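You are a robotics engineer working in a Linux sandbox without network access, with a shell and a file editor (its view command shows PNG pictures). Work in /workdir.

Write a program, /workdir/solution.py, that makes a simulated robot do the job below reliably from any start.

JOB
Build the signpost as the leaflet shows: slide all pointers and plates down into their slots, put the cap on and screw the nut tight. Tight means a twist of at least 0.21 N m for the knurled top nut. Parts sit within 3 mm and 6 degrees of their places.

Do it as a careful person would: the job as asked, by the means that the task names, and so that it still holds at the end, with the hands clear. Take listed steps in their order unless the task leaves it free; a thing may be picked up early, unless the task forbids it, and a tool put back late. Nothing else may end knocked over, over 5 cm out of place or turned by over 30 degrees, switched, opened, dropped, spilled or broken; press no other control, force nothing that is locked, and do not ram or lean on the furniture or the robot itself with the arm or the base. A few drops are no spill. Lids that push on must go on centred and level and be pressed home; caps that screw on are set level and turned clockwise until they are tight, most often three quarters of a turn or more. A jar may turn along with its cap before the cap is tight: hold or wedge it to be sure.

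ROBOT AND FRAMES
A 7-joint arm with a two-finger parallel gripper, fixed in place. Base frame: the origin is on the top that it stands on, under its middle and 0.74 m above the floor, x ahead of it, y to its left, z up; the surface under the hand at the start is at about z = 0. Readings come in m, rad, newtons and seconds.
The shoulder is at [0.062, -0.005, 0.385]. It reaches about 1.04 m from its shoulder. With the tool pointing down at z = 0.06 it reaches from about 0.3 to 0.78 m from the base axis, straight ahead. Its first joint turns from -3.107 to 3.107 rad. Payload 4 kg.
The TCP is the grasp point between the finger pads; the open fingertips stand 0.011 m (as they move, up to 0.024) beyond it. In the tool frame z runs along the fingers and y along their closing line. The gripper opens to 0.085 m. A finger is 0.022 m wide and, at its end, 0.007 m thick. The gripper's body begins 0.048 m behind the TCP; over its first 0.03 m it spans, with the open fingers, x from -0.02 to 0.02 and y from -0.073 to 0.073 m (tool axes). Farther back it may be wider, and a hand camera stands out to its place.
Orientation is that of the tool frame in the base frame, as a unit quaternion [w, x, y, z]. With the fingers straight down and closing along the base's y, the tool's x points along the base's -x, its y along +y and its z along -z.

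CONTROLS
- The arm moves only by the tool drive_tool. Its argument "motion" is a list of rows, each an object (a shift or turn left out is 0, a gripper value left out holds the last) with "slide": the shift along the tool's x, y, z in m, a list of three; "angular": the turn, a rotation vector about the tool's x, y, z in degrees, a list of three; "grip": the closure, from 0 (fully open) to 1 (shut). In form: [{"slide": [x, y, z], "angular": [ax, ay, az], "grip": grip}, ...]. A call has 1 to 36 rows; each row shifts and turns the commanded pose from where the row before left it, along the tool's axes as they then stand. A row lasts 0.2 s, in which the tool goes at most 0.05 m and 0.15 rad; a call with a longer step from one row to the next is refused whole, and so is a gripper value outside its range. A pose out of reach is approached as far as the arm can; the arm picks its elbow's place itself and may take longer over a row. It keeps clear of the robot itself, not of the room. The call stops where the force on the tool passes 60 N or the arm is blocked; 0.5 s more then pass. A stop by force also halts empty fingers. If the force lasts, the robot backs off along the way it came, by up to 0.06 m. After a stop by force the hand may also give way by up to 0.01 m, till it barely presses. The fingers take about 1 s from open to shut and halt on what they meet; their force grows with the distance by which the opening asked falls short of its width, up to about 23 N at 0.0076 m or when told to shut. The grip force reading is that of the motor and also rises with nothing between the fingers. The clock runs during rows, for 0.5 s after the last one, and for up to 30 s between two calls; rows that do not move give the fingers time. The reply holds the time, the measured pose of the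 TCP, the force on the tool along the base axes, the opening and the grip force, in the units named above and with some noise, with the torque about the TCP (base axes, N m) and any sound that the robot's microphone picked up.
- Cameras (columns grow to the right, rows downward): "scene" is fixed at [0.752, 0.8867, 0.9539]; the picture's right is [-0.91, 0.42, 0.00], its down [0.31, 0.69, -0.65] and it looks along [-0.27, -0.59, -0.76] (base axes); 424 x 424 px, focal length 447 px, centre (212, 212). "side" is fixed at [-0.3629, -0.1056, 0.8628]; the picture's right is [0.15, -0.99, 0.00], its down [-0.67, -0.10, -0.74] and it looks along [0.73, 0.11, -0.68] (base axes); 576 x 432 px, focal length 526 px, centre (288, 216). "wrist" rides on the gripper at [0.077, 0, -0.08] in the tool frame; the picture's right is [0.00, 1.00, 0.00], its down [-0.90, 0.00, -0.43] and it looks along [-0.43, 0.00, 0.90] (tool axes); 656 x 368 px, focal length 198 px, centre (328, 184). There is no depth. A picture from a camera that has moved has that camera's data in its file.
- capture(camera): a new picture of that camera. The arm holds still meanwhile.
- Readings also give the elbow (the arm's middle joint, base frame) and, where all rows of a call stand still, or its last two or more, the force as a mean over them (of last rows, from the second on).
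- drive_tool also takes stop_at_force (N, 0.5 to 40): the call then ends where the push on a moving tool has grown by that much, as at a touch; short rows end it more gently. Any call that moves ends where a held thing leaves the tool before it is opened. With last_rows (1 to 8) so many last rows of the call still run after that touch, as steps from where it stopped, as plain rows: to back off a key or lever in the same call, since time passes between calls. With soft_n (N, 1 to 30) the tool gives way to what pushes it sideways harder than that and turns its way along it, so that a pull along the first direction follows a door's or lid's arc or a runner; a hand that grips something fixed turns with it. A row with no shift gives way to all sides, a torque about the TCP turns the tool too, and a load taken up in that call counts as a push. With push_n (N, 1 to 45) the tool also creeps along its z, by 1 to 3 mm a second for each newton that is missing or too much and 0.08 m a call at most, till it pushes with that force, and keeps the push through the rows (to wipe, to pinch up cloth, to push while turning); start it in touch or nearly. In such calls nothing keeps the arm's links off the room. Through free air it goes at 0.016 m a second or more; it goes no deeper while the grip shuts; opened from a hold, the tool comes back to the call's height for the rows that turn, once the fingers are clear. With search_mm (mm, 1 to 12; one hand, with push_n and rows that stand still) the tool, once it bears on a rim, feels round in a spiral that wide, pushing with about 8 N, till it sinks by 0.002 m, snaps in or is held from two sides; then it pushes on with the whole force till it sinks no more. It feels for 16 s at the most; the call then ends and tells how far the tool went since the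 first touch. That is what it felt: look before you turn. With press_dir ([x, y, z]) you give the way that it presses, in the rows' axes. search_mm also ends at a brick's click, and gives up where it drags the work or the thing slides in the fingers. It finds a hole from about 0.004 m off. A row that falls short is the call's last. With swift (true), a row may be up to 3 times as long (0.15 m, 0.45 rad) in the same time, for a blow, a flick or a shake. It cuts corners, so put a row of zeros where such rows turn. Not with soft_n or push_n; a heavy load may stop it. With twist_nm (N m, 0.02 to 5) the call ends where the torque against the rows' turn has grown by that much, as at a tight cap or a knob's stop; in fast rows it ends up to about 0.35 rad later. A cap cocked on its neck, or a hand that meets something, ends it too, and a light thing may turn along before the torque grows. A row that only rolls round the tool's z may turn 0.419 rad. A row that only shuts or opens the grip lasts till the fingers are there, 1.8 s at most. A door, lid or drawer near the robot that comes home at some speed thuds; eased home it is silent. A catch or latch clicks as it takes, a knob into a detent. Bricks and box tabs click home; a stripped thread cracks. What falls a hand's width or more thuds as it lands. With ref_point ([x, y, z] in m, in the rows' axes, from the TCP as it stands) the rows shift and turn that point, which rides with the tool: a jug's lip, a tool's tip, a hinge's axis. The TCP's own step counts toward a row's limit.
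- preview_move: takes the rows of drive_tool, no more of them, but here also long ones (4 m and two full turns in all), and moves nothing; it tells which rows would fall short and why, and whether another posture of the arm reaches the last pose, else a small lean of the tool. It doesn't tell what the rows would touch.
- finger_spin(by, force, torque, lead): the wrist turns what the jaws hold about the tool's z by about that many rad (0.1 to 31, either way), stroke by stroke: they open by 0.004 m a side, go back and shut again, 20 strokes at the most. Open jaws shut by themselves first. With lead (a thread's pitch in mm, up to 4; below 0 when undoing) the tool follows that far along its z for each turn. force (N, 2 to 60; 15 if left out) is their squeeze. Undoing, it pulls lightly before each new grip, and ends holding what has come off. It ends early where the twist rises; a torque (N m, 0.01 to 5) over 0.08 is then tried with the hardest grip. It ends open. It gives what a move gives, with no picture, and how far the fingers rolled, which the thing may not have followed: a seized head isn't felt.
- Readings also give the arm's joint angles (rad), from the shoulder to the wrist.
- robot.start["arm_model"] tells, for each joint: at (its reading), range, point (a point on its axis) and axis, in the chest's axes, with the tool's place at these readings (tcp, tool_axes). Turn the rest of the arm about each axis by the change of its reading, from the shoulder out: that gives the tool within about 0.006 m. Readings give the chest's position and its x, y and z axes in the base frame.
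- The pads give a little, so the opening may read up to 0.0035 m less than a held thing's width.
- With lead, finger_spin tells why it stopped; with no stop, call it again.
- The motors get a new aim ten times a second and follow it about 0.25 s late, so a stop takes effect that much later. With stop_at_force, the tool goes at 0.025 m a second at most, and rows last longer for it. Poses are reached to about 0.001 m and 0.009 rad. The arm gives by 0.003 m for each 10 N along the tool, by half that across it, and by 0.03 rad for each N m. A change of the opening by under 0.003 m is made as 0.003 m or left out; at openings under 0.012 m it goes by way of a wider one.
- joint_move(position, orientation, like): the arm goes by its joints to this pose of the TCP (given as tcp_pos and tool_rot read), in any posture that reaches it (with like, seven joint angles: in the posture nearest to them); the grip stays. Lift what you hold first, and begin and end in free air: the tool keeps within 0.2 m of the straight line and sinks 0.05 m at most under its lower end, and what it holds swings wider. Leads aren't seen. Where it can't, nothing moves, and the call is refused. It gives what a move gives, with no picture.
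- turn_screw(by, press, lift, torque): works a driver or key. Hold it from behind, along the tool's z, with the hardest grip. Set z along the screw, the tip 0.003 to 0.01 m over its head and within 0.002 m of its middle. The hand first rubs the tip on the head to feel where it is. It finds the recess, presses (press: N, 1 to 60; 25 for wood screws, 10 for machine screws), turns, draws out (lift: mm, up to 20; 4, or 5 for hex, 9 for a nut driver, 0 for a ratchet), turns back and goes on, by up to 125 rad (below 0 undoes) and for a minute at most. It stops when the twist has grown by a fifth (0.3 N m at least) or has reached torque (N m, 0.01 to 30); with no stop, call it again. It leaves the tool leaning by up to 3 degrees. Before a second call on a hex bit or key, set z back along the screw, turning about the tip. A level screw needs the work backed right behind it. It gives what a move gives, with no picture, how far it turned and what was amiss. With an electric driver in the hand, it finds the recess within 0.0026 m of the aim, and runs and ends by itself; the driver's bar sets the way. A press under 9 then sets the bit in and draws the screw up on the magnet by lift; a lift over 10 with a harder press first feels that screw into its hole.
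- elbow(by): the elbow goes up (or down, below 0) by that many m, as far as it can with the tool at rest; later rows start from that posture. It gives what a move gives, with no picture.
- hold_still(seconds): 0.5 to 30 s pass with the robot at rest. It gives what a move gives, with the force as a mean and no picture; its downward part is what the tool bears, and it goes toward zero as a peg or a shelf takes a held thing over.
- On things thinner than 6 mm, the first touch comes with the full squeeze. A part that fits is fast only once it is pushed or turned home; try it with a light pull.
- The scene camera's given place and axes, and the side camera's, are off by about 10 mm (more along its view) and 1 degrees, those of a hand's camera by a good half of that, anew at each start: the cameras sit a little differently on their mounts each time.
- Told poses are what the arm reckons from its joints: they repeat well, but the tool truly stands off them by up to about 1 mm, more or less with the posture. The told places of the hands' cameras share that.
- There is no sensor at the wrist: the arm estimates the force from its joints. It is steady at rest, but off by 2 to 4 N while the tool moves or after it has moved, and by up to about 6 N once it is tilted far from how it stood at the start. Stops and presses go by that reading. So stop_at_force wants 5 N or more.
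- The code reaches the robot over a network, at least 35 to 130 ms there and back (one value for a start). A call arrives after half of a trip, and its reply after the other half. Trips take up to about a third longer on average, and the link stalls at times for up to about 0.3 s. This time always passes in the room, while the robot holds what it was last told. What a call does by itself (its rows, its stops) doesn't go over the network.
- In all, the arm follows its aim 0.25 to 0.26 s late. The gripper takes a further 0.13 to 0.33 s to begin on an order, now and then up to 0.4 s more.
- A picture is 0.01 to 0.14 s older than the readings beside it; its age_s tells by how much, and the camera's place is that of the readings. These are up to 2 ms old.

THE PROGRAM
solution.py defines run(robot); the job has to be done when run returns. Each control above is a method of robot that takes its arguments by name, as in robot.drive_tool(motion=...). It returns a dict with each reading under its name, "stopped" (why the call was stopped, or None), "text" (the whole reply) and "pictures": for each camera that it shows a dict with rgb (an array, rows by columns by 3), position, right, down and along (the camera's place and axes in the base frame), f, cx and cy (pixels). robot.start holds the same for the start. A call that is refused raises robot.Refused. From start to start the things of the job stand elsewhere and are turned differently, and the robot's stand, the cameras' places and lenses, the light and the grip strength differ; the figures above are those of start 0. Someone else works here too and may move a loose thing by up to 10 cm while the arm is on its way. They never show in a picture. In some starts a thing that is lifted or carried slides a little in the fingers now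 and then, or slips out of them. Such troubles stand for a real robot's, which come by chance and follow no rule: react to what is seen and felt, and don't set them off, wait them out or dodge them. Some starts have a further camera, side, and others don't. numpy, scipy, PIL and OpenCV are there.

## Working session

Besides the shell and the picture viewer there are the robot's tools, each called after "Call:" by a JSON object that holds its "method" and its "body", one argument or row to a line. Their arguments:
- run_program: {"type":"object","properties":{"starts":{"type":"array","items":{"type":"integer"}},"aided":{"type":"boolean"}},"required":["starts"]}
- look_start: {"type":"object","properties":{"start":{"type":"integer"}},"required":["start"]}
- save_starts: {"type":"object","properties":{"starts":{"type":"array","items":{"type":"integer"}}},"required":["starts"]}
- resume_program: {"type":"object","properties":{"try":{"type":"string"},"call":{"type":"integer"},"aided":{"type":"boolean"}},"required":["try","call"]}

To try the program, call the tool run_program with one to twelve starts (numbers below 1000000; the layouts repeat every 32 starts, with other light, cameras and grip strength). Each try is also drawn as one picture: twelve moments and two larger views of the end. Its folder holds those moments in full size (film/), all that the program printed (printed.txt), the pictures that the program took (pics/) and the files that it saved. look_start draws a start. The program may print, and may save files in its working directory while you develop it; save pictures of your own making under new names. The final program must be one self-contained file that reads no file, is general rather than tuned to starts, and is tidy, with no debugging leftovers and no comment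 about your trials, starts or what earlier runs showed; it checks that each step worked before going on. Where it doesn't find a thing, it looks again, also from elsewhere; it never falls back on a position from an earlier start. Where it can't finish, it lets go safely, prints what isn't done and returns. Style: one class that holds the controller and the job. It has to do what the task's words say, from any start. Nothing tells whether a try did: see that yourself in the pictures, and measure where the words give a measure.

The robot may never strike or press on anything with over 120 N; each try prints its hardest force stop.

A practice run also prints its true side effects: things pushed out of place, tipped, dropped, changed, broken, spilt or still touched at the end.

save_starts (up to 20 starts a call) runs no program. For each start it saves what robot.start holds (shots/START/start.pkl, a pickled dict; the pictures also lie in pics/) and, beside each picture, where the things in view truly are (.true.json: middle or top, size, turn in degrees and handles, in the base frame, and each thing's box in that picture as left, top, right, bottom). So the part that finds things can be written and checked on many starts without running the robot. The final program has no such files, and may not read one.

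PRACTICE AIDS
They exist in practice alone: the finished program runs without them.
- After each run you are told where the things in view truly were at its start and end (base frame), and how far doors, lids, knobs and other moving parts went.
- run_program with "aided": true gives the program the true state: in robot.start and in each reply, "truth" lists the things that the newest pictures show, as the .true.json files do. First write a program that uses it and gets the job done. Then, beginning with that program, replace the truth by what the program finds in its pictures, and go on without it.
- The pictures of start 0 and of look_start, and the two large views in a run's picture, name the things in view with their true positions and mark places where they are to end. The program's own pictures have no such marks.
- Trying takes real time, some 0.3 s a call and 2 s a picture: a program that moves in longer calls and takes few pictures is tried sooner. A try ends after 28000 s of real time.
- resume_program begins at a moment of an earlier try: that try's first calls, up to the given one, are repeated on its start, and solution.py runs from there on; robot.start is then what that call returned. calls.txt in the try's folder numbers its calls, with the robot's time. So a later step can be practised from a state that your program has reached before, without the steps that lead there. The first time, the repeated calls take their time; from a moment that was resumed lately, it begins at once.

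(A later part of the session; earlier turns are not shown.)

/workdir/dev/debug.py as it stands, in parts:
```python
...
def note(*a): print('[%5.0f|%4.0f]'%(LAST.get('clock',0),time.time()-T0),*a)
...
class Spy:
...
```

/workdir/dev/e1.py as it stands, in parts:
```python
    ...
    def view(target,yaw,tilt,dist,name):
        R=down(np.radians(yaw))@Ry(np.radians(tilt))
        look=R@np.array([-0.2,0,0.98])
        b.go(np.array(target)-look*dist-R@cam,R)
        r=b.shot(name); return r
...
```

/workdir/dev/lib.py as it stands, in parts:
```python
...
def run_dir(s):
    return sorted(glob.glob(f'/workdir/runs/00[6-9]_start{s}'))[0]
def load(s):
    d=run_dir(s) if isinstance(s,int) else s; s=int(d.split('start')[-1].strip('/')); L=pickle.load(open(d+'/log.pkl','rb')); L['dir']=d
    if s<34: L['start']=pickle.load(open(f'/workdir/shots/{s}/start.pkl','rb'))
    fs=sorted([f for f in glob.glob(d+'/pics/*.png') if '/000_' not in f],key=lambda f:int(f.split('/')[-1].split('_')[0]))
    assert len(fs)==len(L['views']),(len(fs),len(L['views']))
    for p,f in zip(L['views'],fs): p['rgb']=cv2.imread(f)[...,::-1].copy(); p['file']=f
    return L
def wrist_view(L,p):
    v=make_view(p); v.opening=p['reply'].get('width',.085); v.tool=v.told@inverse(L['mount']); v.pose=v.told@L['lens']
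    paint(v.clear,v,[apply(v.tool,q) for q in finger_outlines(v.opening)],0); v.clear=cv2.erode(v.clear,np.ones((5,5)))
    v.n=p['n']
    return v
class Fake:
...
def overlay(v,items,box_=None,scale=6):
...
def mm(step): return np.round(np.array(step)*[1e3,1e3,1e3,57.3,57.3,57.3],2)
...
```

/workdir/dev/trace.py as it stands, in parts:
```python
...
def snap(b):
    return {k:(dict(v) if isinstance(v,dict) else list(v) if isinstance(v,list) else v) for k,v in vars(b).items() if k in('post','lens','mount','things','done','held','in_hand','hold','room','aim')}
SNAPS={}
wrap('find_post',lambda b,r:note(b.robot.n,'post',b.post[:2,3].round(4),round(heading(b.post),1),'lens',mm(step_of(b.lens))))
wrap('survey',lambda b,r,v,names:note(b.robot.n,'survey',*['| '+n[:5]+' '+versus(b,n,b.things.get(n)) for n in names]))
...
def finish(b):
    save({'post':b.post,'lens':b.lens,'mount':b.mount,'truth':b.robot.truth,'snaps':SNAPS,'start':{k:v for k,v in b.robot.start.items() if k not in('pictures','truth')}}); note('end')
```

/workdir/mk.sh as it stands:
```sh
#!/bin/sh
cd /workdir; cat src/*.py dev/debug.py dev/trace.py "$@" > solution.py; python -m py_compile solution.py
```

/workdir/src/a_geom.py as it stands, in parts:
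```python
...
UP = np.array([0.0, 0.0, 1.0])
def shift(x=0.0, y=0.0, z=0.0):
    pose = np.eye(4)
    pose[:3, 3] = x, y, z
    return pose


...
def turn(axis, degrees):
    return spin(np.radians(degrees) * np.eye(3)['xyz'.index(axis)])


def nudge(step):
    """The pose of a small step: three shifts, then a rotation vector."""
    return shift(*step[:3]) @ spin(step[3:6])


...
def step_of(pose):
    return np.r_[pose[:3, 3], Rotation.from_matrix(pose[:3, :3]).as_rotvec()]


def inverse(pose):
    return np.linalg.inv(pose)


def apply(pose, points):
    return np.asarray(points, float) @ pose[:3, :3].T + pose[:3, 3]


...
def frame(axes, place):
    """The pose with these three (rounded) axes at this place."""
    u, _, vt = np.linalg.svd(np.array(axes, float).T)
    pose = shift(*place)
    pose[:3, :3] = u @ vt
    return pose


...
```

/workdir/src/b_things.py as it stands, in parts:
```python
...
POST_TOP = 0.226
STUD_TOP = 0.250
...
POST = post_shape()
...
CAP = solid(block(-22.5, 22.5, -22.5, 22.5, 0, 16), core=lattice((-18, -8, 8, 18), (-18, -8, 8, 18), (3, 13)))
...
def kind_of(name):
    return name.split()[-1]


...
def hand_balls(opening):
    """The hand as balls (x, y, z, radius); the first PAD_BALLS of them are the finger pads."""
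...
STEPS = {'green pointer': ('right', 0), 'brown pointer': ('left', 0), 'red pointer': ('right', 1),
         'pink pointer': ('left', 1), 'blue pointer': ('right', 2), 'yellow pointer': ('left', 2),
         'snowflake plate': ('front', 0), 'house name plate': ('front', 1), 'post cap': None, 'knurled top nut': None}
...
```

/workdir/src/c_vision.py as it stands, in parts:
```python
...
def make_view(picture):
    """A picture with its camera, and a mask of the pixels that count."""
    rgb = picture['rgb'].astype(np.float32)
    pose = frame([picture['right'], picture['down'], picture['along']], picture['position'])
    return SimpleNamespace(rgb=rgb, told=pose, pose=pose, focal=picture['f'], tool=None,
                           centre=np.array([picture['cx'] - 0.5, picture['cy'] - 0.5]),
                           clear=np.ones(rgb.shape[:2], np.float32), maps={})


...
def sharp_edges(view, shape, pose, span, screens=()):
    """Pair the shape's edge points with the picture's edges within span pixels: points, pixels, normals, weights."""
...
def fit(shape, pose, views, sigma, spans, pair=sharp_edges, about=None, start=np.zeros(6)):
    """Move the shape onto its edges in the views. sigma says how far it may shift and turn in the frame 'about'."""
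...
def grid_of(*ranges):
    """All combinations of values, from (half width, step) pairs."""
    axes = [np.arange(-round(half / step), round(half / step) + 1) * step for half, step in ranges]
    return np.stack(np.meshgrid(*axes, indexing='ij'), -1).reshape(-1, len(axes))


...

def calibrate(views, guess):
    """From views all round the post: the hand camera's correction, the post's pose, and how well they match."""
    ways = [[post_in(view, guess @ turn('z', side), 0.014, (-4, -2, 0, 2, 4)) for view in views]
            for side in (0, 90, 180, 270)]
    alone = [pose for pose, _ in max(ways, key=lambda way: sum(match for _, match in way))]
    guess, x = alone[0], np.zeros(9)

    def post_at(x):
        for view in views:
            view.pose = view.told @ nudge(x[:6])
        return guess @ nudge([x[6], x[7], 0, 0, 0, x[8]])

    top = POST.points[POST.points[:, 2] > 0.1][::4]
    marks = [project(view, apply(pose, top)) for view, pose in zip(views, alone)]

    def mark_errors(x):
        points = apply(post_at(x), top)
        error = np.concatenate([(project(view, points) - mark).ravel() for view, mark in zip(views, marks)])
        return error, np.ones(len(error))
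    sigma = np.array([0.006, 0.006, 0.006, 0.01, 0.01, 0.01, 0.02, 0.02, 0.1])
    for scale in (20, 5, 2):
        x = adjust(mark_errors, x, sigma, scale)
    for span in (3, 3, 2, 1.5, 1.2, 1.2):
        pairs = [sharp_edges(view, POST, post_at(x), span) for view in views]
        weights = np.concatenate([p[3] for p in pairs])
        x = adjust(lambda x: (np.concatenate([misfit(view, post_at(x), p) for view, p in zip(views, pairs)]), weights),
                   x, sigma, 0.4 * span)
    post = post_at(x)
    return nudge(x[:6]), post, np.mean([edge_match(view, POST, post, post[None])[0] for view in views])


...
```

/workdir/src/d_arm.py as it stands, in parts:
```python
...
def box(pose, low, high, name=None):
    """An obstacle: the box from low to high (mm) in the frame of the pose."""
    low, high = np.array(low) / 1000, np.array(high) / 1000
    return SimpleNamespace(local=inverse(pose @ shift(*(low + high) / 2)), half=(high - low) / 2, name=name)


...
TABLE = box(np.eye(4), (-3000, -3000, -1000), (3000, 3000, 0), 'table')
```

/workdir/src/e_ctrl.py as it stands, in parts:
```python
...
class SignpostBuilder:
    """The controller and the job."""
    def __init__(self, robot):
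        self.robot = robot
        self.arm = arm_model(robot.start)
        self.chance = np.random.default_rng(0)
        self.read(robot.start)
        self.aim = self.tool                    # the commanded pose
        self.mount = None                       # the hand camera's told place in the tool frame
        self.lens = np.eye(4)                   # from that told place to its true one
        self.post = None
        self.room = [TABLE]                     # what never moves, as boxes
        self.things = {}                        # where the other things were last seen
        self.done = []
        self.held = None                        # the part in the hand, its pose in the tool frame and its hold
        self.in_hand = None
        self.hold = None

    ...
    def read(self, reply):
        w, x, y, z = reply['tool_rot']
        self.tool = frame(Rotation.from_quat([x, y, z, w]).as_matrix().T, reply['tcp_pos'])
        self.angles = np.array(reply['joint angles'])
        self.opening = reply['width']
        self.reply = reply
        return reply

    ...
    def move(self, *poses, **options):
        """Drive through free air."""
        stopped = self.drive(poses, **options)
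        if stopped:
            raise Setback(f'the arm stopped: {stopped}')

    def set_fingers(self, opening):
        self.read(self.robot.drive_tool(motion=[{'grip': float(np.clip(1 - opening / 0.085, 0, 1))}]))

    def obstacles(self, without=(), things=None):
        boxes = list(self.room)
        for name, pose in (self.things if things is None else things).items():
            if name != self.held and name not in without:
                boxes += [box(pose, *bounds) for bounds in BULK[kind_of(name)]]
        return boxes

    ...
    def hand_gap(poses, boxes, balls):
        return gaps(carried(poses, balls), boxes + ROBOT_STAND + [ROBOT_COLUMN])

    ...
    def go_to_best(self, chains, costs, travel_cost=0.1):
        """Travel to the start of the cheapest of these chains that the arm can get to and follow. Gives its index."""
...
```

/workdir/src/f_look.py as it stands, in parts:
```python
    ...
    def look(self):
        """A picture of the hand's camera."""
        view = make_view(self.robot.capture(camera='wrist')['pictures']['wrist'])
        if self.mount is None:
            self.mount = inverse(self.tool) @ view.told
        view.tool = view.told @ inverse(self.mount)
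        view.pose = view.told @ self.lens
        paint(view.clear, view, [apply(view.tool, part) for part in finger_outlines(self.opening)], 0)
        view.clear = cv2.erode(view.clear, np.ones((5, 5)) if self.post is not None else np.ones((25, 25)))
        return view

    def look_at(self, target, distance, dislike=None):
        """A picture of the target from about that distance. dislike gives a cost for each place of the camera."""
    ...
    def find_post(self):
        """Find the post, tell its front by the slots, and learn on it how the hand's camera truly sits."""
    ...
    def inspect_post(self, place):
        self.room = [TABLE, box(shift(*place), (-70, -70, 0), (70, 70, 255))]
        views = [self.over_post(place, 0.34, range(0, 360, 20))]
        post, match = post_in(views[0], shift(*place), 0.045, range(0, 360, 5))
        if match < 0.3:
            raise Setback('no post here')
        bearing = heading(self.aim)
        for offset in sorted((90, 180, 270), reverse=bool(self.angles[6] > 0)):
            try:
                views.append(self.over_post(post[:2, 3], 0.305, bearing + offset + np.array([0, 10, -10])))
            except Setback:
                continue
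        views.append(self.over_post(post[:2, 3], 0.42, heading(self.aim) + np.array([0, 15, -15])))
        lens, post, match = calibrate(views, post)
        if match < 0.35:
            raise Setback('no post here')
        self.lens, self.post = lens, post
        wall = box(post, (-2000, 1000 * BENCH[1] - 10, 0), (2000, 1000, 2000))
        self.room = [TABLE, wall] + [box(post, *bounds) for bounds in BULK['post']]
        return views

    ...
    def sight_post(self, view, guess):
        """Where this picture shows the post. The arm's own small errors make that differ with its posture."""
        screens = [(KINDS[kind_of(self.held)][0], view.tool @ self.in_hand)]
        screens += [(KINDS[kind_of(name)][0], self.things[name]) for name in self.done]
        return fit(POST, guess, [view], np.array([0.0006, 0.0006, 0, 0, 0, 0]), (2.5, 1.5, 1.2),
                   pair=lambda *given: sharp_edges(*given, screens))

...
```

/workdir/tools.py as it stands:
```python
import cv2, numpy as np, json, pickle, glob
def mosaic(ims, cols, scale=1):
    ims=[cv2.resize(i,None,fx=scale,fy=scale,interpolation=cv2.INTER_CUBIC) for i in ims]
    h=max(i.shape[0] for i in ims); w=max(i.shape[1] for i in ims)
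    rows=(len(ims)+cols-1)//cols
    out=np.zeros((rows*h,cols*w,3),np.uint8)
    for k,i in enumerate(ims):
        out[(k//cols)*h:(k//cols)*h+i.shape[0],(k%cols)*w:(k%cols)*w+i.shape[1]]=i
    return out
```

```bash
cd /workdir && python - <<'E'
exec(open('/workdir/dev/lib.py').read())
L=load('runs/014_start0')
ims=[]
for p in L['views']:
    if 60<=p['n']<=93:
        t=[t for t in p['truth'] if t['name']=='post cap']
        r=p['reply']
        print(p['n'],r['tcp_pos'],r['force'],r['width'],t[0]['centre'] if t else None)
    if p['n'] in (23,32,38,44,60,91): ims.append(p['rgb'][60:330,190:470,::-1])
cv2.imwrite('/tmp/a.png',mosaic(ims,3,1.8))
E
```

```text
60 [0.5239, 0.1144, 0.2583] [0.9, -0.5, -0.2] 0.0451 [0.524, 0.114, 0.241]
62 [0.5238, 0.1144, 0.2569] [-0.5, -0.1, 0.2] 0.0451 [0.523, 0.114, 0.239]
64 [0.5246, 0.1138, 0.2555] [1.0, -0.5, 1.8] 0.0451 [0.524, 0.114, 0.238]
66 [0.5244, 0.1137, 0.2544] [0.9, 0.1, 0.9] 0.0451 [0.524, 0.113, 0.237]
68 [0.5245, 0.114, 0.2534] [-0.7, -1.6, 1.1] 0.0451 [0.524, 0.114, 0.236]
70 [0.5245, 0.1138, 0.2524] [-1.3, -1.8, 1.8] 0.0451 [0.524, 0.114, 0.235]
72 [0.5244, 0.1137, 0.2515] [-1.3, -2.0, 1.7] 0.0451 [0.524, 0.114, 0.234]
74 [0.5247, 0.1139, 0.2507] [-0.1, -0.7, 0.5] 0.0451 [0.524, 0.114, 0.233]
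76 [0.5253, 0.1133, 0.2493] [-1.5, -2.1, 1.3] 0.0451 [0.525, 0.113, 0.232]
78 [0.5252, 0.1134, 0.2493] [-2.1, -2.8, 2.9] 0.0451 [0.525, 0.113, 0.232]
80 [0.5251, 0.1135, 0.2493] [-2.2, -2.1, 4.0] 0.0451 [0.524, 0.113, 0.232]
82 [0.5252, 0.1133, 0.2493] [-3.2, -1.3, 4.1] 0.0451 [0.525, 0.113, 0.232]
84 [0.5252, 0.1133, 0.2493] [-3.3, -1.1, 4.3] 0.0451 [0.525, 0.113, 0.232]
86 [0.5251, 0.1135, 0.2493] [-3.4, -1.6, 4.4] 0.0451 [0.525, 0.113, 0.232]
88 [0.5252, 0.1135, 0.2493] [-3.4, -1.6, 4.5] 0.0451 [0.525, 0.113, 0.232]
90 [0.5252, 0.1135, 0.2493] [-3.5, -1.6, 4.6] 0.0451 [0.525, 0.113, 0.232]
93 [0.5257, 0.1139, 0.2777] [1.4, -0.4, 0.2] 0.0451 [0.525, 0.114, 0.26]
```

View /tmp/a.png

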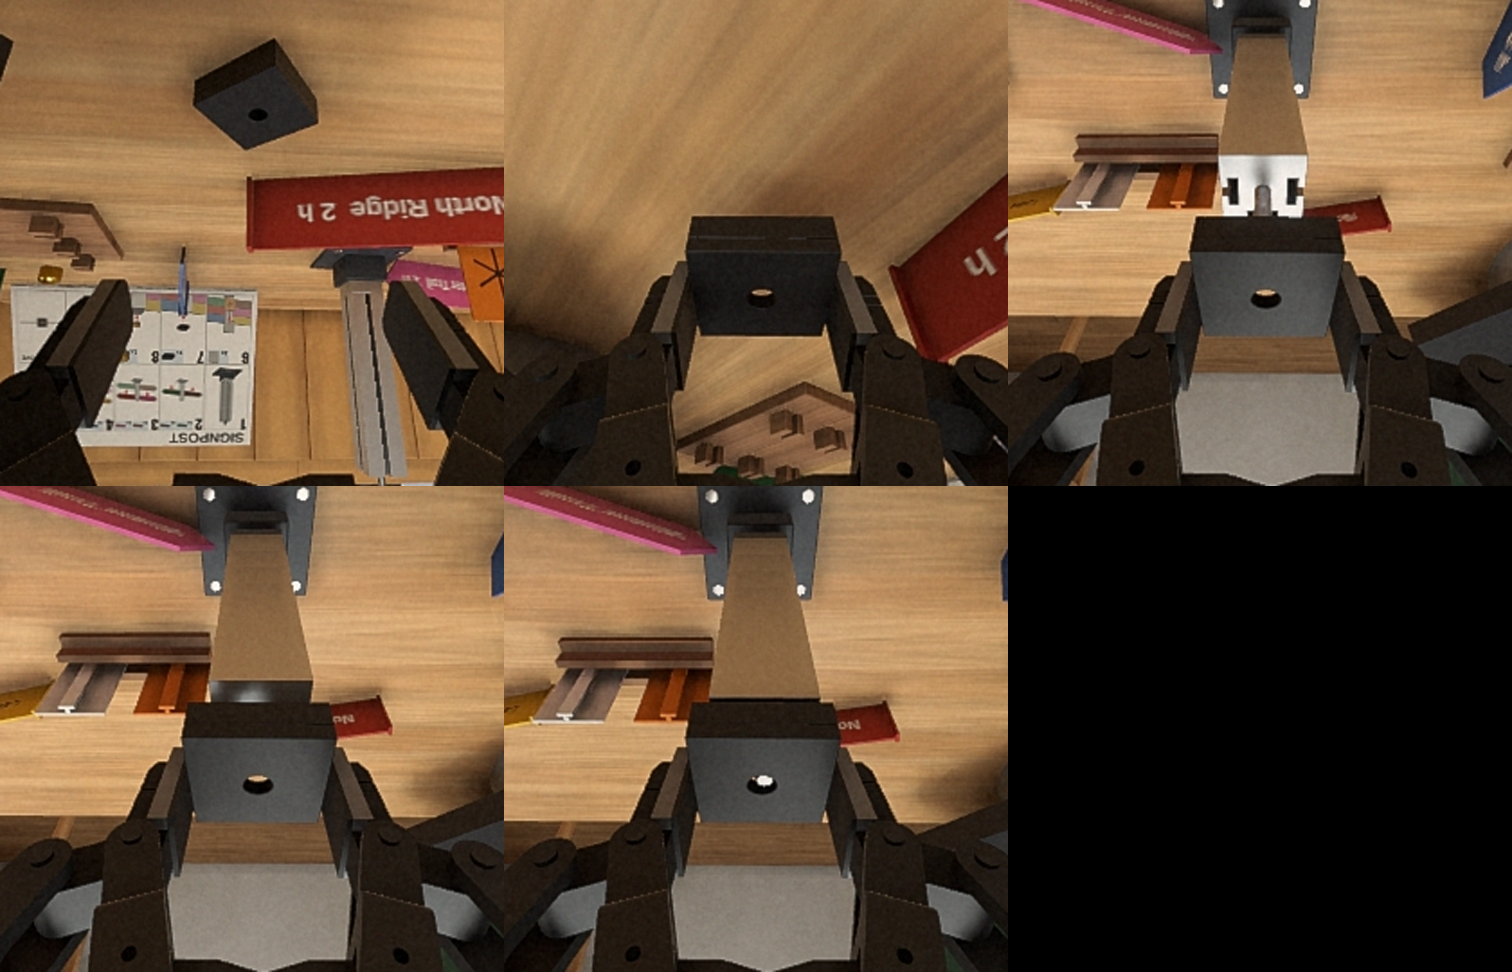

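```bash
cd /workdir && python - <<'E'
exec(open('/workdir/dev/lib.py').read())
L=load('runs/014_start0')
b=SignpostBuilder(Fake(L['start'])); b.__dict__.update(L['snaps'][37])
post=b.post; ims=[]
for p in L['views']:
    if 36<=p['n']<=80:
        v=wrist_view(L,p); post=b.sight_post(v,post); once=b.sight_post(v,b.post)
        scr=[(CAP,v.tool@b.in_hand)]
        free=fit(POST,b.post,[v],np.array([.003,.003,.003,0,0,0]),(2.5,1.5,1.2,1.2),pair=lambda *g:sharp_edges(*g,scr))
        print(p['n'],mm(step_of(inverse(b.post)@post))[:2],mm(step_of(inverse(b.post)@once))[:2],mm(step_of(inverse(b.post)@free))[:3],'cap',mm(step_of(inverse(b.post)@v.tool@b.in_hand))[:3],'tcp',mm(step_of(inverse(b.post)@v.tool))[:3])
        if p['n'] in (38,40,44): ims.append(overlay(v,[(POST,b.post,(0,255,0),scr),(CAP,v.tool@b.in_hand,(0,0,255))],(280,55,385,260),5))
cv2.imwrite('/tmp/a.png',mosaic(ims,3))
Z=[]
for s in range(32):
    try: l=pickle.load(open(run_dir(s)+'/log.pkl','rb'))
    except: continue
    if l['post'] is not None: Z.append(mm(step_of(l['lens'])))
print(np.mean(Z,0).round(2),np.std(Z,0).round(2),np.median(Z,0))
E
```

```text
36 [-0.14 -0.02] [-0.14 -0.02] [-0.16  0.56  0.88] cap [  1.83   0.3  269.97] tcp [  1.83   0.62 296.03]
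38 [-0.16 -0.28] [-0.14 -0.28] [-0.16  0.39  1.17] cap [  1.67   0.3  270.56] tcp [  1.68   0.62 296.62]
40 [-0.1  -0.36] [-0.04 -0.22] [-0.13  0.49  1.26] cap [  0.35  -1.27 250.49] tcp [  0.34  -0.95 276.55]
42 [-0.12 -0.25] [-0.1   0.03] [-0.25  0.98  1.21] cap [ -0.24   0.14 244.62] tcp [ -0.23   0.45 270.68]
44 [-0.06 -0.15] [-0.02 -0.09] [-0.14  0.68  1.13] cap [ -0.2    0.19 242.93] tcp [ -0.19   0.51 268.99]
46 [-0.03 -0.35] [-0.    0.08] [-0.15  0.6   1.59] cap [ -0.2   -0.06 242.1 ] tcp [ -0.18   0.24 268.16]
48 [-0.08 -0.28] [-0.07 -0.11] [-0.2   0.84  1.33] cap [ -0.13  -0.78 240.34] tcp [ -0.1   -0.49 266.4 ]
50 [-0.21 -0.5 ] [-0.19 -0.06] [-0.64  0.99  2.09] cap [ -0.53  -0.07 239.03] tcp [ -0.49   0.21 265.08]
52 [-0.2  -0.29] [-0.13 -0.15] [-0.46  1.    1.6 ] cap [ -0.52  -0.17 237.96] tcp [ -0.49   0.12 264.02]
54 [-0.13 -0.6 ] [-0.04 -0.14] [-0.39  0.99  2.04] cap [ -0.31  -0.24 236.66] tcp [ -0.27   0.05 262.72]
56 [ 0.09 -0.66] [0.2  0.09] [0.16 0.44 1.5 ] cap [  0.68  -0.7  235.11] tcp [  0.68  -0.39 261.17]
58 [ 0.  -0.5] [-0.04 -0.27] [-0.18  0.85  1.57] cap [  0.27  -0.94 233.45] tcp [  0.29  -0.65 259.51]
60 [ 0.06 -0.43] [ 0.06 -0.28] [-0.08  0.94  1.62] cap [  0.29  -0.64 232.23] tcp [  0.32  -0.36 258.29]
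62 [-0.1  -0.44] [-0.14 -0.12] [-0.44  0.67  1.36] cap [ -0.07  -0.73 230.95] tcp [ -0.05  -0.44 257.01]
64 [-0.12 -0.31] [-0.07  0.22] [-0.24  0.87  0.79] cap [  0.05   0.06 229.5 ] tcp [ -0.03   0.28 255.56]
66 [-0.14 -0.05] [-0.07  0.29] [-0.21  0.62  0.72] cap [  0.19  -0.08 228.5 ] tcp [  0.1    0.14 254.55]
68 [-0.11  0.06] [-0.04  0.17] [-0.17  0.88  0.74] cap [  0.08  -0.03 227.25] tcp [ -0.05   0.18 253.31]
70 [-0.12  0.32] [-0.05  0.26] [-0.17  0.78  0.86] cap [  0.09  -0.08 226.44] tcp [  0.13   0.21 252.49]
72 [-0.19  0.55] [-0.13  0.16] [-0.38  0.91  0.91] cap [ -0.15  -0.01 225.54] tcp [ -0.11   0.28 251.6 ]
74 [-0.07  0.75] [0.05 0.13] [0.03 1.03 0.71] cap [  0.2   -0.01 224.63] tcp [  0.28   0.28 250.69]
76 [0.06 0.94] [0.11 0.11] [0.19 1.2  0.68] cap [  0.24   0.62 223.32] tcp [  0.18   1.07 249.38]
78 [0.08 0.85] [0.04 0.22] [0.02 0.84 0.81] cap [  0.26   0.63 223.33] tcp [  0.19   1.05 249.39]
80 [-0.1   0.92] [-0.14  0.12] [-0.37  1.06  0.68] cap [ -0.09   0.7  223.38] tcp [ -0.17   0.94 249.43]
[-0.83 -1.02  0.9  -0.11 -0.01 -0.  ] [3.57 2.72 7.08 0.37 0.28 0.16] [-1.29 -0.97  2.21 -0.13  0.01  0.  ]
```

View /tmp/a.png

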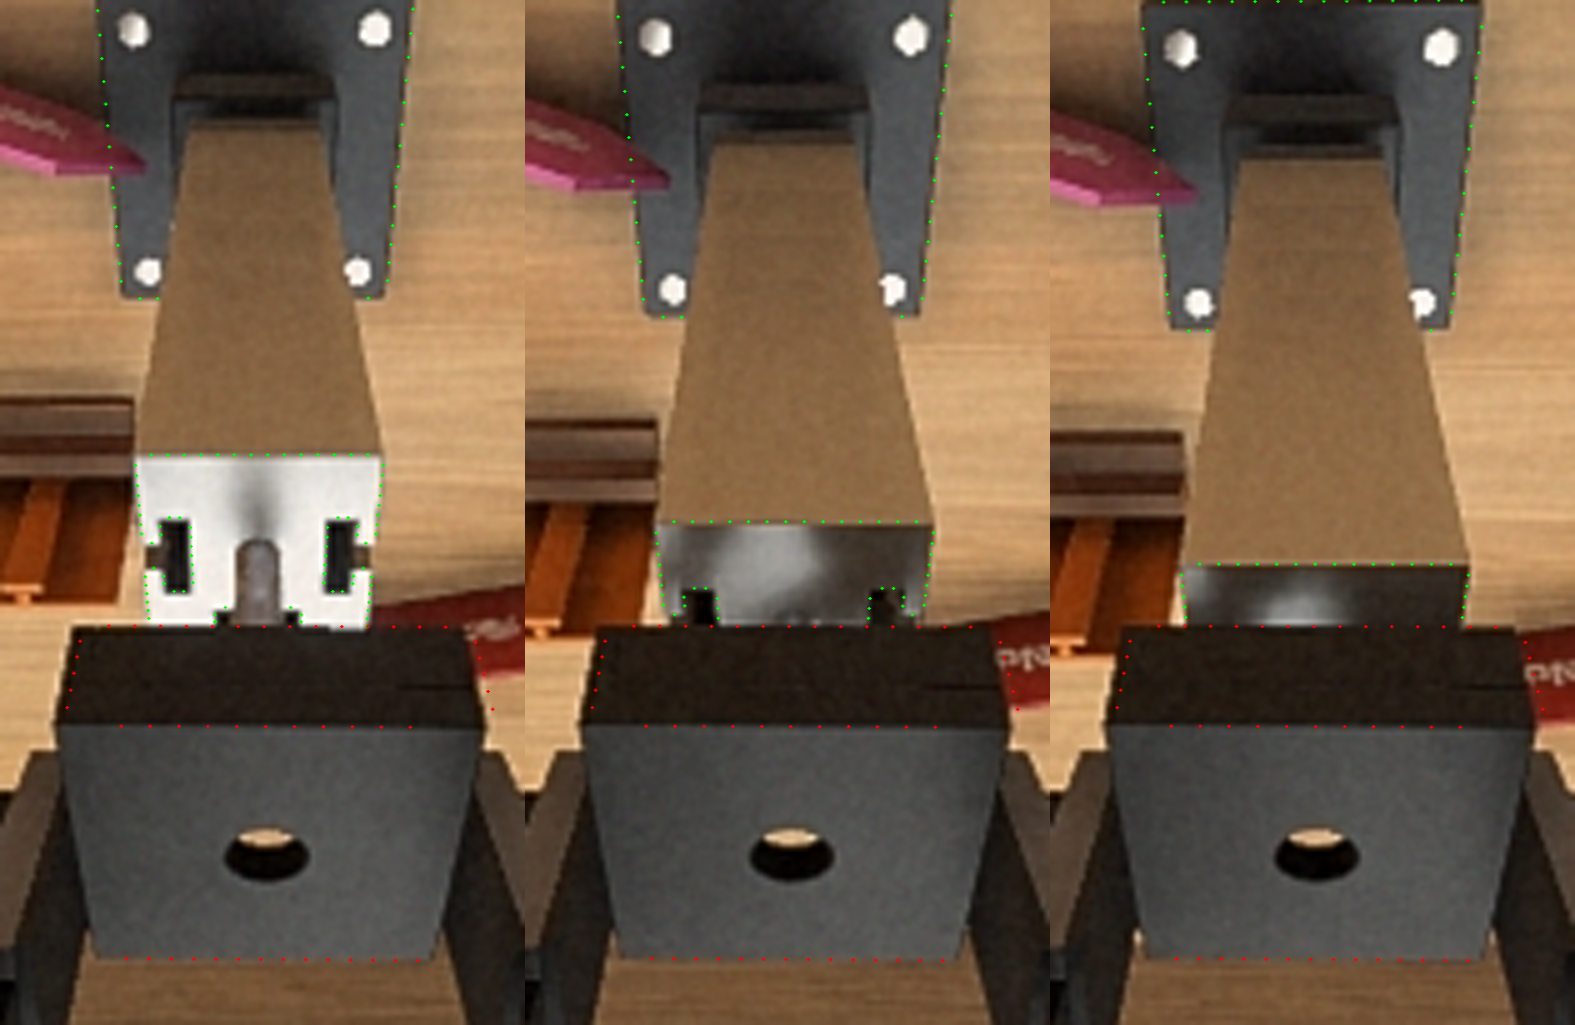

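```bash
cd /workdir && python - <<'E'
exec(open('/workdir/dev/lib.py').read())
L=load('runs/014_start0')
print(L['post'].round(4),L['mount'].round(4))
for p in L['views'][:22]:
    if p['cam']!='wrist' or not p['reply']: print({k:v for k,v in p.items() if k not in('rgb','truth','reply')}); continue
    v=wrist_view(L,p); r=p['reply']; w,x,y,z=r['tool_rot']; T=frame(Rotation.from_quat([x,y,z,w]).as_matrix().T,r['tcp_pos'])
    print(p['n'],mm(step_of(inverse(T)@v.tool)),r['tcp_pos'],r['tool_rot'],p['position'],p['age_s'])
E
```

```text
[[-0.7057  0.7085  0.      0.5228]
 [-0.7085 -0.7057  0.      0.1125]
 [ 0.      0.      1.      0.    ]
 [ 0.      0.      0.      1.    ]] [[ 0.0003 -0.903  -0.4297  0.0775]
 [ 1.     -0.      0.0007 -0.0012]
 [-0.0006 -0.4297  0.903  -0.0796]
 [ 0.      0.      0.      1.    ]]
{'position': array([0.752 , 0.8867, 0.9539]), 'right': array([-0.9098,  0.4151,  0.    ]), 'down': array([ 0.3144,  0.6891, -0.653 ]), 'along': array([-0.271 , -0.5941, -0.7574]), 'f': 447.1, 'cx': 212.0, 'cy': 212.0, 'age_s': 0.039, 'cam': 'scene', 'n': 1, 'file': 'runs/014_start0/pics/001_scene.png'}
{'position': array([0.3208, 0.2284, 0.5846]), 'right': array([-0.0002,  1.    ,  0.0006]), 'down': array([0.903 , 0.    , 0.4297]), 'along': array([ 0.4297,  0.0007, -0.903 ]), 'f': 198.1, 'cx': 328.0, 'cy': 184.0, 'age_s': 0.041, 'cam': 'wrist', 'n': 2, 'file': 'runs/014_start0/pics/002_wrist.png'}
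4 [-0.47 -0.04  0.06  0.1  -0.09 -0.04] [0.5341, 0.1072, 0.3398] [-0.001, 0.175, 0.985, 0.001] [0.4614 0.1325 0.4194] 0.045
6 [-1.75  1.27 -0.3   0.02 -0.14  0.05] [0.5161, 0.0981, 0.3045] [-0.002, 0.764, 0.645, 0.0] [0.5292 0.1727 0.3844] 0.028
8 [-0.86  2.49 -0.08 -0.   -0.04  0.05] [0.5005, 0.1213, 0.3048] [-0.002, 0.996, -0.086, 0.0] [0.5758 0.1065 0.3844] 0.042
10 [ 0.53  1.23  0.04  0.04 -0.05  0.06] [0.5234, 0.1374, 0.3049] [0.0, -0.643, 0.765, 0.0] [0.5098 0.0605 0.3844] 0.029
12 [ 0.55  1.64  0.02  0.05  0.01 -0.01] [0.518, 0.1383, 0.4202] [-0.001, 0.737, -0.676, 0.001] [0.524  0.0605 0.4998] 0.033
14 [ 0.29  1.93 -0.17  0.04 -0.03  0.03] [0.645, 0.3427, 0.3289] [-0.066, 0.858, -0.505, 0.064] [0.6677 0.2703 0.4105] 0.027
17 [-0.25  2.22  0.12 -0.04  0.02  0.05] [0.2557, -0.046, 0.3363] [-0.013, 0.938, -0.345, -0.028] [ 0.3172 -0.1002  0.4109] 0.029
20 [-0.18  1.85  0.07 -0.   -0.03  0.01] [0.1898, 0.2462, 0.1067] [0.092, 0.938, -0.334, -0.011] [0.256  0.2102 0.1881] 0.036
23 [-0.66 -0.23  0.02  0.08 -0.05  0.03] [0.1992, 0.2182, 0.1184] [0.334, 0.32, 0.878, -0.123] [0.114  0.2883 0.1266] 0.033
27 [-1.62  1.13  0.22  0.05 -0.04  0.08] [0.2232, 0.2132, 0.0737] [0.086, 0.744, 0.656, -0.098] [0.2351 0.3063 0.1307] 0.049
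32 [-1.52  0.73  0.41 -0.05 -0.03  0.07] [0.2221, 0.2004, 0.0708] [0.087, 0.743, 0.655, -0.102] [0.2338 0.294  0.1269] 0.048
36 [ 0.09  2.07 -0.36  0.04 -0.05  0.08] [0.5233, 0.1124, 0.2957] [-0.051, 0.916, -0.379, -0.124] [0.5906 0.0438 0.3521] 0.033
38 [ 0.11  2.27 -0.05  0.06 -0.04  0.07] [0.5236, 0.1126, 0.2966] [-0.051, 0.916, -0.379, -0.124] [0.5907 0.0439 0.3527] 0.04
40 [-0.07  2.07 -0.13  0.05  0.06  0.01] [0.5234, 0.1144, 0.2764] [-0.051, 0.915, -0.379, -0.125] [0.5906 0.046  0.3326] 0.036
42 [ 0.14  2.13 -0.02 -0.01 -0.01  0.04] [0.5247, 0.114, 0.2707] [-0.051, 0.917, -0.375, -0.124] [0.5925 0.046  0.3268] 0.041
44 [ 0.07  2.31 -0.    0.07 -0.02  0.08] [0.5249, 0.114, 0.269] [-0.051, 0.916, -0.379, -0.124] [0.5919 0.0453 0.3251] 0.034
46 [-0.15  2.19 -0.33  0.09 -0.01  0.05] [0.5247, 0.114, 0.2678] [-0.051, 0.916, -0.379, -0.124] [0.5917 0.0455 0.3243] 0.037
48 [ 0.02  2.12 -0.11  0.03  0.04  0.01] [0.524, 0.1145, 0.2663] [-0.051, 0.917, -0.375, -0.124] [0.5917 0.0466 0.3226] 0.032
50 [-0.05  2.16 -0.39 -0.   -0.02  0.08] [0.5248, 0.1143, 0.2647] [-0.052, 0.916, -0.379, -0.123] [0.5918 0.0457 0.3213] 0.035
52 [ 0.1   2.02 -0.05 -0.02 -0.04  0.05] [0.5246, 0.1143, 0.264] [-0.052, 0.916, -0.379, -0.123] [0.5918 0.0458 0.3202] 0.029
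```

```bash
cd /workdir && python - <<'E'
exec(open('/workdir/dev/lib.py').read())
for d in [run_dir(s) for s in (0,1,2,3,4,5,6,7,8,9,10,11)]+['runs/014_start0']:
    L=pickle.load(open(d+'/log.pkl','rb'))
    A=[];B=[];ang=[]
    for p in L['views']:
        if p['cam']!='wrist' or not p['reply']: continue
        r=p['reply']; w,x,y,z=r['tool_rot']; R=Rotation.from_quat([x,y,z,w]).as_matrix()
        C=frame([p['right'],p['down'],p['along']],p['position']); ang.append(Rotation.from_matrix(R.T@C[:3,:3]).as_euler('zxy',degrees=True))
        A.append(np.c_[R,np.eye(3)]); B.append(p['position']-np.array(r['tcp_pos']))
    A=np.vstack(A);B=np.concatenate(B); x=np.linalg.lstsq(A,B,rcond=None)[0]
    print(d[-12:],len(B)//3,(x*1000).round(2),'rms',((A@x-B).std()*1000).round(2),np.mean(ang,0).round(3))
E
```

```text
s/006_start0 15 [ 76.94   0.06 -80.04  -0.27  -1.14  -0.51] rms 0.17 [ 90.014   0.023 -25.494]
s/007_start1 15 [ 76.97  -0.04 -80.15  -0.92  -0.79  -0.61] rms 0.17 [ 90.061   0.009 -25.48 ]
s/007_start2 15 [ 77.08   0.08 -79.45   0.78  -0.45   0.3 ] rms 0.18 [ 90.002  -0.006 -25.49 ]
s/007_start3 15 [ 76.79  -0.09 -80.9    0.29  -1.24  -1.29] rms 0.23 [ 90.099   0.013 -25.473]
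s/007_start4 15 [ 76.89  -0.01 -80.2   -1.42   0.1   -0.65] rms 0.23 [ 89.914  -0.059 -25.491]
s/006_start5 15 [ 76.85   0.   -80.62  -1.31  -0.1   -1.02] rms 0.21 [ 90.073   0.019 -25.486]
s/007_start6 15 [ 76.86  -0.01 -80.52   0.36  -1.04  -0.92] rms 0.2 [ 90.032   0.034 -25.414]
s/007_start7 15 [ 73.87   0.04 -73.27  -0.56  -1.2   -0.38] rms 0.16 [ 89.989  -0.019 -25.512]
s/007_start8 15 [ 77.01   0.01 -79.9    1.    -0.02  -0.23] rms 0.2 [ 90.044   0.054 -25.481]
s/007_start9 16 [ 76.91   0.07 -80.34  -0.3   -1.31  -0.87] rms 0.14 [ 90.03   -0.02  -25.481]
/007_start10 15 [ 76.96   0.05 -79.87  -1.1    0.28  -0.23] rms 0.17 [ 90.012   0.007 -25.445]
/007_start11 15 [ 77.03   0.1  -79.73   0.34   1.19  -0.15] rms 0.18 [ 90.026   0.04  -25.427]
s/014_start0 122 [ 76.96   0.02 -79.89  -0.38  -1.06  -0.28] rms 0.18 [ 90.032   0.004 -25.459]
```

```bash
cd /workdir && python - <<'E'
p='src/f_look.py'; s=open(p).read()
s=s.replace("""        if self.mount is None:
            self.mount = inverse(self.tool) @ view.told
        view.tool = view.told @ inverse(self.mount)
        view.pose = view.told @ self.lens
""","""        if self.mount is None:
            self.mount = inverse(self.tool) @ view.pose
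        view.tool, view.pose = self.tool, self.tool @ self.mount
""")
s=s.replace("""        lens, post, match = calibrate(views, post)
""","""        mount, post, match = calibrate(views, self.mount, post)
""").replace("self.lens, self.post = lens, post","self.mount, self.post = mount, post")
open(p,'w').write(s)
p='src/e_ctrl.py'; s=open(p).read()
s=s.replace("""        self.mount = None                       # the hand camera's told place in the tool frame
        self.lens = np.eye(4)                   # from that told place to its true one
""","""        self.mount = None                       # the hand camera's pose in the tool frame
""")
open(p,'w').write(s)
p='src/c_vision.py'; s=open(p).read()
s=s.replace("rgb=rgb, told=pose, pose=pose,","rgb=rgb, pose=pose,")
s=s.replace('''def calibrate(views, guess):
    """From views all round the post: the hand camera's correction, the post's pose, and how well they match."""''','''def calibrate(views, mount, guess):
    """From views all round the post: the camera's true pose on the hand, the post's, and how well they match."""''')
s=s.replace("view.pose = view.told @ nudge(x[:6])","view.pose = view.tool @ mount @ nudge(x[:6])")
s=s.replace("return nudge(x[:6]), post, np.mean(","return mount @ nudge(x[:6]), post, np.mean(")
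s=s.replace("sigma = np.array([0.006, 0.006, 0.006, 0.01, 0.01, 0.01, 0.02, 0.02, 0.1])","sigma = np.array([0.008, 0.008, 0.012, 0.01, 0.01, 0.01, 0.02, 0.02, 0.1])")
open(p,'w').write(s)
p='dev/trace.py'; s=open(p).read()
s=s.replace("'lens',mm(step_of(b.lens))","'lens',mm(step_of(inverse(NOMINAL)@b.mount))").replace("'lens':b.lens,","").replace("'post','lens',","'post',")
s=s.replace("SNAPS={}","SNAPS={}\nNOMINAL=frame([[0,1,0],[-.903,0,-.4297],[-.4297,0,.903]],[.077,0,-.08])")
open(p,'w').write(s)
p='dev/lib.py'; s=open(p).read()
s=s.replace("""    v=make_view(p); v.opening=p['reply'].get('width',.085); v.tool=v.told@inverse(L['mount']); v.pose=v.told@L['lens']
""","""    v=make_view(p); r=p['reply'] or L['start']; v.opening=r['width']; w,x,y,z=r['tool_rot']; v.tool=frame(Rotation.from_quat([x,y,z,w]).as_matrix().T,r['tcp_pos'])
    v.pose=v.pose@L['lens'] if 'lens' in L else v.tool@L['mount']
""")
open(p,'w').write(s)
E
cat > dev/e8.py <<'E'
def run(robot):
    spy=Spy(robot); b=SignpostBuilder(spy)
    try:
        b.find_post()
        for n,t in spy.truth.items():
            if n in STEPS: b.things[n]=shift(*t['centre'])@turn('z',t['yaw'])@{'pointer':shift(-.1025),'plate':shift(-.0055),'cap':shift(z=-.008),'nut':shift(z=-.0125)}[kind_of(n)]
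        b.room.append(box(b.post,(90,200,0),(640,440,270)))
        top=apply(b.post,[0,0,POST_TOP])
        for side in range(0,360,60):
            for slant in (15,55):
                want=top+.13*apply(turn('z',side)@turn('y',slant),UP)
                try: b.look_at(top,.13,lambda eyes:60*np.linalg.norm(eyes-want,axis=1))
                except Setback as e: note('skip',e)
        b.set_fingers(0)
        def touch(p,tag):
            poses=np.array([b.post@shift(*p)@shift(z=.06)@turn('z',d)@turn('x',180) for d in (0,180)])
            k=b.go_to_best(poses[:,None],[0,0])
            b.move(shift(z=-.031)@b.aim)
            out=[]
            for i in range(14):
                b.move(shift(z=-.001)@b.aim); r=b.read(spy.hold_still(seconds=.5))
                out.append((round(r['tcp_pos'][2]*1000,1),r['force'][2]))
                if r['force'][2]>9: break
            note(tag,out); b.move(shift(z=.06)@b.aim)
        touch([0,0,STUD_TOP],'stud')
        touch([0,.0175,POST_TOP],'top')
        spots=[p for p in np.insert(grid_of((.25,.05),(.25,.05)),2,0,axis=1) if .4<np.linalg.norm(apply(b.post,p))<.6 and b.hand_gap((b.post@shift(*p)@shift(z=.025)@turn('x',180))[None],[o for o in b.obstacles() if o is not TABLE],hand_balls(0))[0]>.03]
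        touch(min(spots,key=np.linalg.norm),'table')
    except Exception: traceback.print_exc()
    finally: finish(b)
E
./mk.sh dev/e8.py
```

```text
(no output)
```

Call:
{"method": "run_program", "body": {
  "starts": [0,1,7,8],
  "aided": true
}}

```text
start 0: the program ran to its end; ended at 166 s after 115 calls; force stops 0; side effects: none; picture: runs/015_start0/film.png
truly, at the start (base frame, m): yellow pointer middle [0.629, 0.472, 0.028], turned 58.0 degrees; pink pointer middle [0.64, 0.182, 0.028], turned -153.0 degrees; brown pointer middle [0.802, 0.343, 0.04], turned 46.0 degrees; blue pointer middle [0.414, -0.085, 0.028], turned 130.0 degrees; red pointer middle [0.348, 0.219, 0.028], turned 56.0 degrees; green pointer middle [0.19, -0.236, 0.028], turned 133.0 degrees; snowflake plate middle [0.497, 0.251, 0.051], turned 135.0 degrees; house name plate middle [0.56, 0.315, 0.051], turned 135.0 degrees; post cap middle [0.222, 0.2, 0.008], turned -7.0 degrees; knurled top nut middle [0.306, -0.249, 0.013], turned -120.0 degrees
truly, at the end (base frame, m): yellow pointer middle [0.629, 0.472, 0.028], turned 58.0 degrees; pink pointer middle [0.64, 0.182, 0.028], turned -153.0 degrees; brown pointer middle [0.802, 0.343, 0.04], turned 46.0 degrees; blue pointer middle [0.414, -0.085, 0.028], turned 130.0 degrees; red pointer middle [0.348, 0.219, 0.028], turned 56.0 degrees; green pointer middle [0.19, -0.236, 0.028], turned 133.0 degrees; snowflake plate middle [0.497, 0.251, 0.051], turned 135.0 degrees; house name plate middle [0.56, 0.315, 0.051], turned 135.0 degrees; post cap middle [0.222, 0.2, 0.008], turned -7.0 degrees; knurled top nut middle [0.306, -0.249, 0.013], turned -120.0 degrees; plate stand middle [0.529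, 0.283, 0.013], turned -135.0 degrees; pointer stand middle [0.212, -0.11, 0.014], turned -138.0 degrees; leaflet middle [0.52, -0.325, 0.133], turned -135.0 degrees
[   26|  33] 12 post [0.5232 0.1138] -134.8 lens [-2.1  2.4 -3.9 -0.8 -0.5 -0.2]
[  114| 106] stud [(277.8, 1.3), (277.1, 0.2), (276.0, 0.0), (275.0, 0.8), (274.0, 0.3), (273.0, -0.3), (271.8, -0.1), (270.8, 1.2), (270.8, 3.7), (270.7, 5.6), (270.7, 7.2), (270.7, 9.1)]
[  132| 123] top [(253.7, 0.5), (252.6, 1.0), (251.6, 0.7), (251.0, 1.9), (251.0, 3.7), (251.0, 5.6), (251.0, 7.3), (251.0, 9.1)]
[  165| 158] table [(27.7, 1.1), (26.7, 0.8), (25.8, 0.8), (24.8, 0.6), (23.9, 1.4), (23.8, 3.3), (23.8, 5.8), (23.8, 8.2), (23.8, 10.7)]
[  166| 160] end

start 1: the program ran to its end; ended at 178 s after 123 calls; force stops 0; side effects: none; picture: runs/015_start1/film.png
truly, at the start (base frame, m): yellow pointer middle [0.153, 0.233, 0.033], turned -93.0 degrees; pink pointer middle [0.06, 0.44, 0.04], turned -166.0 degrees; brown pointer middle [0.073, 0.387, 0.04], turned -166.0 degrees; blue pointer middle [0.767, 0.285, 0.04], turned -150.0 degrees; red pointer middle [0.746, 0.156, 0.028], turned -164.0 degrees; green pointer middle [0.765, 0.442, 0.028], turned 13.0 degrees; snowflake plate middle [0.376, 0.349, 0.051], turned -69.0 degrees; house name plate middle [0.292, 0.317, 0.051], turned -69.0 degrees; post cap middle [0.523, 0.224, 0.008], turned 108.0 degrees; knurled top nut middle [0.429, 0.233, 0.013], turned 101.0 degrees
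truly, at the end (base frame, m): yellow pointer middle [0.153, 0.233, 0.033], turned -93.0 degrees; pink pointer middle [0.06, 0.44, 0.04], turned -166.0 degrees; brown pointer middle [0.073, 0.387, 0.04], turned -166.0 degrees; blue pointer middle [0.767, 0.285, 0.04], turned -150.0 degrees; red pointer middle [0.746, 0.156, 0.028], turned -164.0 degrees; green pointer middle [0.765, 0.442, 0.028], turned 13.0 degrees; snowflake plate middle [0.376, 0.349, 0.051], turned -69.0 degrees; house name plate middle [0.292, 0.317, 0.051], turned -69.0 degrees; post cap middle [0.523, 0.224, 0.008], turned 108.0 degrees; knurled top nut middle [0.429, 0.233, 0.013], turned 101.0 degrees; plate stand middle [0.334, 0.333, 0.013], turned 21.0 degrees; pointer stand middle [0.831, 0.313, 0.014], turned 1.0 degrees
[   27|  35] 12 post [0.5011 0.3397] 0.5 lens [-8.2 -2.5  2.8 -0.6 -0.1 -0. ]
[  124| 117] stud [(277.9, 0.4), (277.0, 0.2), (275.8, 0.0), (274.9, 0.4), (273.7, 0.4), (272.8, 0.2), (271.5, 0.0), (270.7, 0.1), (270.5, 2.2), (270.5, 2.8), (270.5, 4.4), (270.5, 6.0), (270.5, 7.5), (270.5, 9.0)]
[  148| 143] top [(253.5, 1.1), (252.6, 0.6), (251.7, 0.3), (250.5, 0.5), (250.3, 2.9), (250.3, 3.0), (250.3, 5.0), (250.3, 6.6), (250.3, 8.2), (250.3, 9.8)]
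[  177| 172] table [(28.1, -0.3), (26.9, 0.5), (26.0, 0.5), (25.0, -0.1), (23.8, 0.1), (23.5, 2.4), (23.5, 3.1), (23.5, 5.3), (23.5, 7.4), (23.5, 9.5)]
[  178| 174] end

start 7: the program ran to its end; ended at 174 s after 122 calls; force stops 0; side effects: none; picture: runs/015_start7/film.png
truly, at the start (base frame, m): yellow pointer middle [0.241, 0.173, 0.034], turned -176.0 degrees; pink pointer middle [0.475, 0.123, 0.04], turned 89.0 degrees; brown pointer middle [0.387, 0.197, 0.04], turned 101.0 degrees; blue pointer middle [0.353, -0.592, 0.04], turned -87.0 degrees; red pointer middle [0.299, -0.595, 0.04], turned -87.0 degrees; green pointer middle [0.148, -0.324, 0.028], turned 76.0 degrees; snowflake plate middle [0.237, -0.159, 0.051], turned -168.0 degrees; house name plate middle [0.219, -0.071, 0.051], turned -168.0 degrees; post cap middle [0.116, -0.539, 0.008], turned 47.0 degrees; knurled top nut middle [0.287, -0.402, 0.013], turned -80.0 degrees
truly, at the end (base frame, m): yellow pointer middle [0.241, 0.173, 0.034], turned -176.0 degrees; pink pointer middle [0.475, 0.123, 0.04], turned 89.0 degrees; brown pointer middle [0.387, 0.197, 0.04], turned 101.0 degrees; blue pointer middle [0.353, -0.592, 0.04], turned -87.0 degrees; red pointer middle [0.299, -0.595, 0.04], turned -87.0 degrees; green pointer middle [0.148, -0.324, 0.028], turned 76.0 degrees; snowflake plate middle [0.237, -0.159, 0.051], turned -168.0 degrees; house name plate middle [0.219, -0.071, 0.051], turned -168.0 degrees; post cap middle [0.116, -0.539, 0.008], turned 47.0 degrees; knurled top nut middle [0.287, -0.402, 0.013], turned -80.0 degrees; plate stand middle [0.228, -0.115, 0.013], turned -78.0 degrees; pointer stand middle [0.353, -0.579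, 0.014], turned -87.0 degrees; leaflet middle [0.618, -0.528, 0.133], turned -93.0 degrees
[   28|  38] 12 post [ 0.3392 -0.2001] -90.0 lens [ -4.3   3.6 -14.    0.    0.1   0.1]
[  128| 120] stud [(278.0, -1.1), (276.8, -1.7), (276.0, -2.0), (274.9, -1.8), (273.9, 0.2), (272.8, 0.1), (271.9, -0.6), (270.9, -0.1), (270.5, 2.6), (270.5, 3.7), (270.5, 6.0), (270.5, 8.3), (270.4, 10.6)]
[  148| 142] top [(254.4, -0.4), (253.1, -0.5), (252.2, -0.6), (251.0, 0.0), (250.4, 1.8), (250.4, 3.0), (250.4, 5.4), (250.4, 7.7), (250.4, 10.1)]
[  173| 167] table [(28.0, -0.5), (27.0, 0.0), (26.0, -0.1), (25.0, -0.2), (23.6, 0.0), (23.5, 3.0), (23.5, 5.8), (23.5, 8.1), (23.5, 10.6)]
[  174| 169] end

start 8: the program ran to its end; ended at 165 s after 115 calls; force stops 0; side effects: none; picture: runs/015_start8/film.png
truly, at the start (base frame, m): yellow pointer middle [0.542, 0.349, 0.028], turned 104.0 degrees; pink pointer middle [0.78, 0.021, 0.028], turned 60.0 degrees; brown pointer middle [0.747, 0.174, 0.04], turned 77.0 degrees; blue pointer middle [0.245, -0.373, 0.028], turned -148.0 degrees; red pointer middle [0.407, -0.121, 0.031], turned -142.0 degrees; green pointer middle [0.281, -0.175, 0.028], turned 131.0 degrees; snowflake plate middle [0.402, 0.14, 0.051], turned 112.0 degrees; house name plate middle [0.486, 0.174, 0.051], turned 112.0 degrees; post cap middle [0.346, 0.002, 0.008], turned -145.0 degrees; knurled top nut middle [0.521, 0.041, 0.013], turned -66.0 degrees
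truly, at the end (base frame, m): yellow pointer middle [0.542, 0.349, 0.028], turned 104.0 degrees; pink pointer middle [0.78, 0.021, 0.028], turned 60.0 degrees; brown pointer middle [0.747, 0.174, 0.04], turned 77.0 degrees; blue pointer middle [0.245, -0.373, 0.028], turned -148.0 degrees; red pointer middle [0.407, -0.121, 0.031], turned -142.0 degrees; green pointer middle [0.281, -0.175, 0.028], turned 131.0 degrees; snowflake plate middle [0.402, 0.14, 0.051], turned 112.0 degrees; house name plate middle [0.486, 0.174, 0.051], turned 112.0 degrees; post cap middle [0.346, 0.002, 0.008], turned -145.0 degrees; knurled top nut middle [0.521, 0.041, 0.013], turned -66.0 degrees; pointer stand middle [0.71, 0.109, 0.014], turned -110.0 degrees; plate stand middle [0.444, 0.157, 0.013], turned -158.0 degrees; leaflet middle [0.46, -0.424, 0.133], turned -131.0 degrees
[   41|  43] 15 post [ 0.4526 -0.0287] -134.6 lens [-4.  -1.6  8.8 -0.4  0.3  0.2]
[  127| 114] stud [(277.8, 1.2), (276.8, 2.6), (275.9, 1.7), (274.9, 0.9), (273.9, 1.4), (272.8, 0.0), (271.8, 0.3), (270.7, 0.6), (270.7, 3.1), (270.7, 5.2), (270.7, 7.5), (270.7, 9.5)]
[  144| 132] top [(253.6, -0.4), (252.7, 1.3), (251.6, 2.3), (251.0, 2.1), (251.0, 4.0), (251.0, 6.1), (251.0, 8.2), (251.0, 10.4)]
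[  164| 152] table [(27.8, 0.7), (27.0, 0.2), (26.0, 1.8), (24.8, 2.3), (23.9, 2.5), (23.7, 4.6), (23.7, 7.3), (23.6, 9.2)]
[  165| 154] end
```

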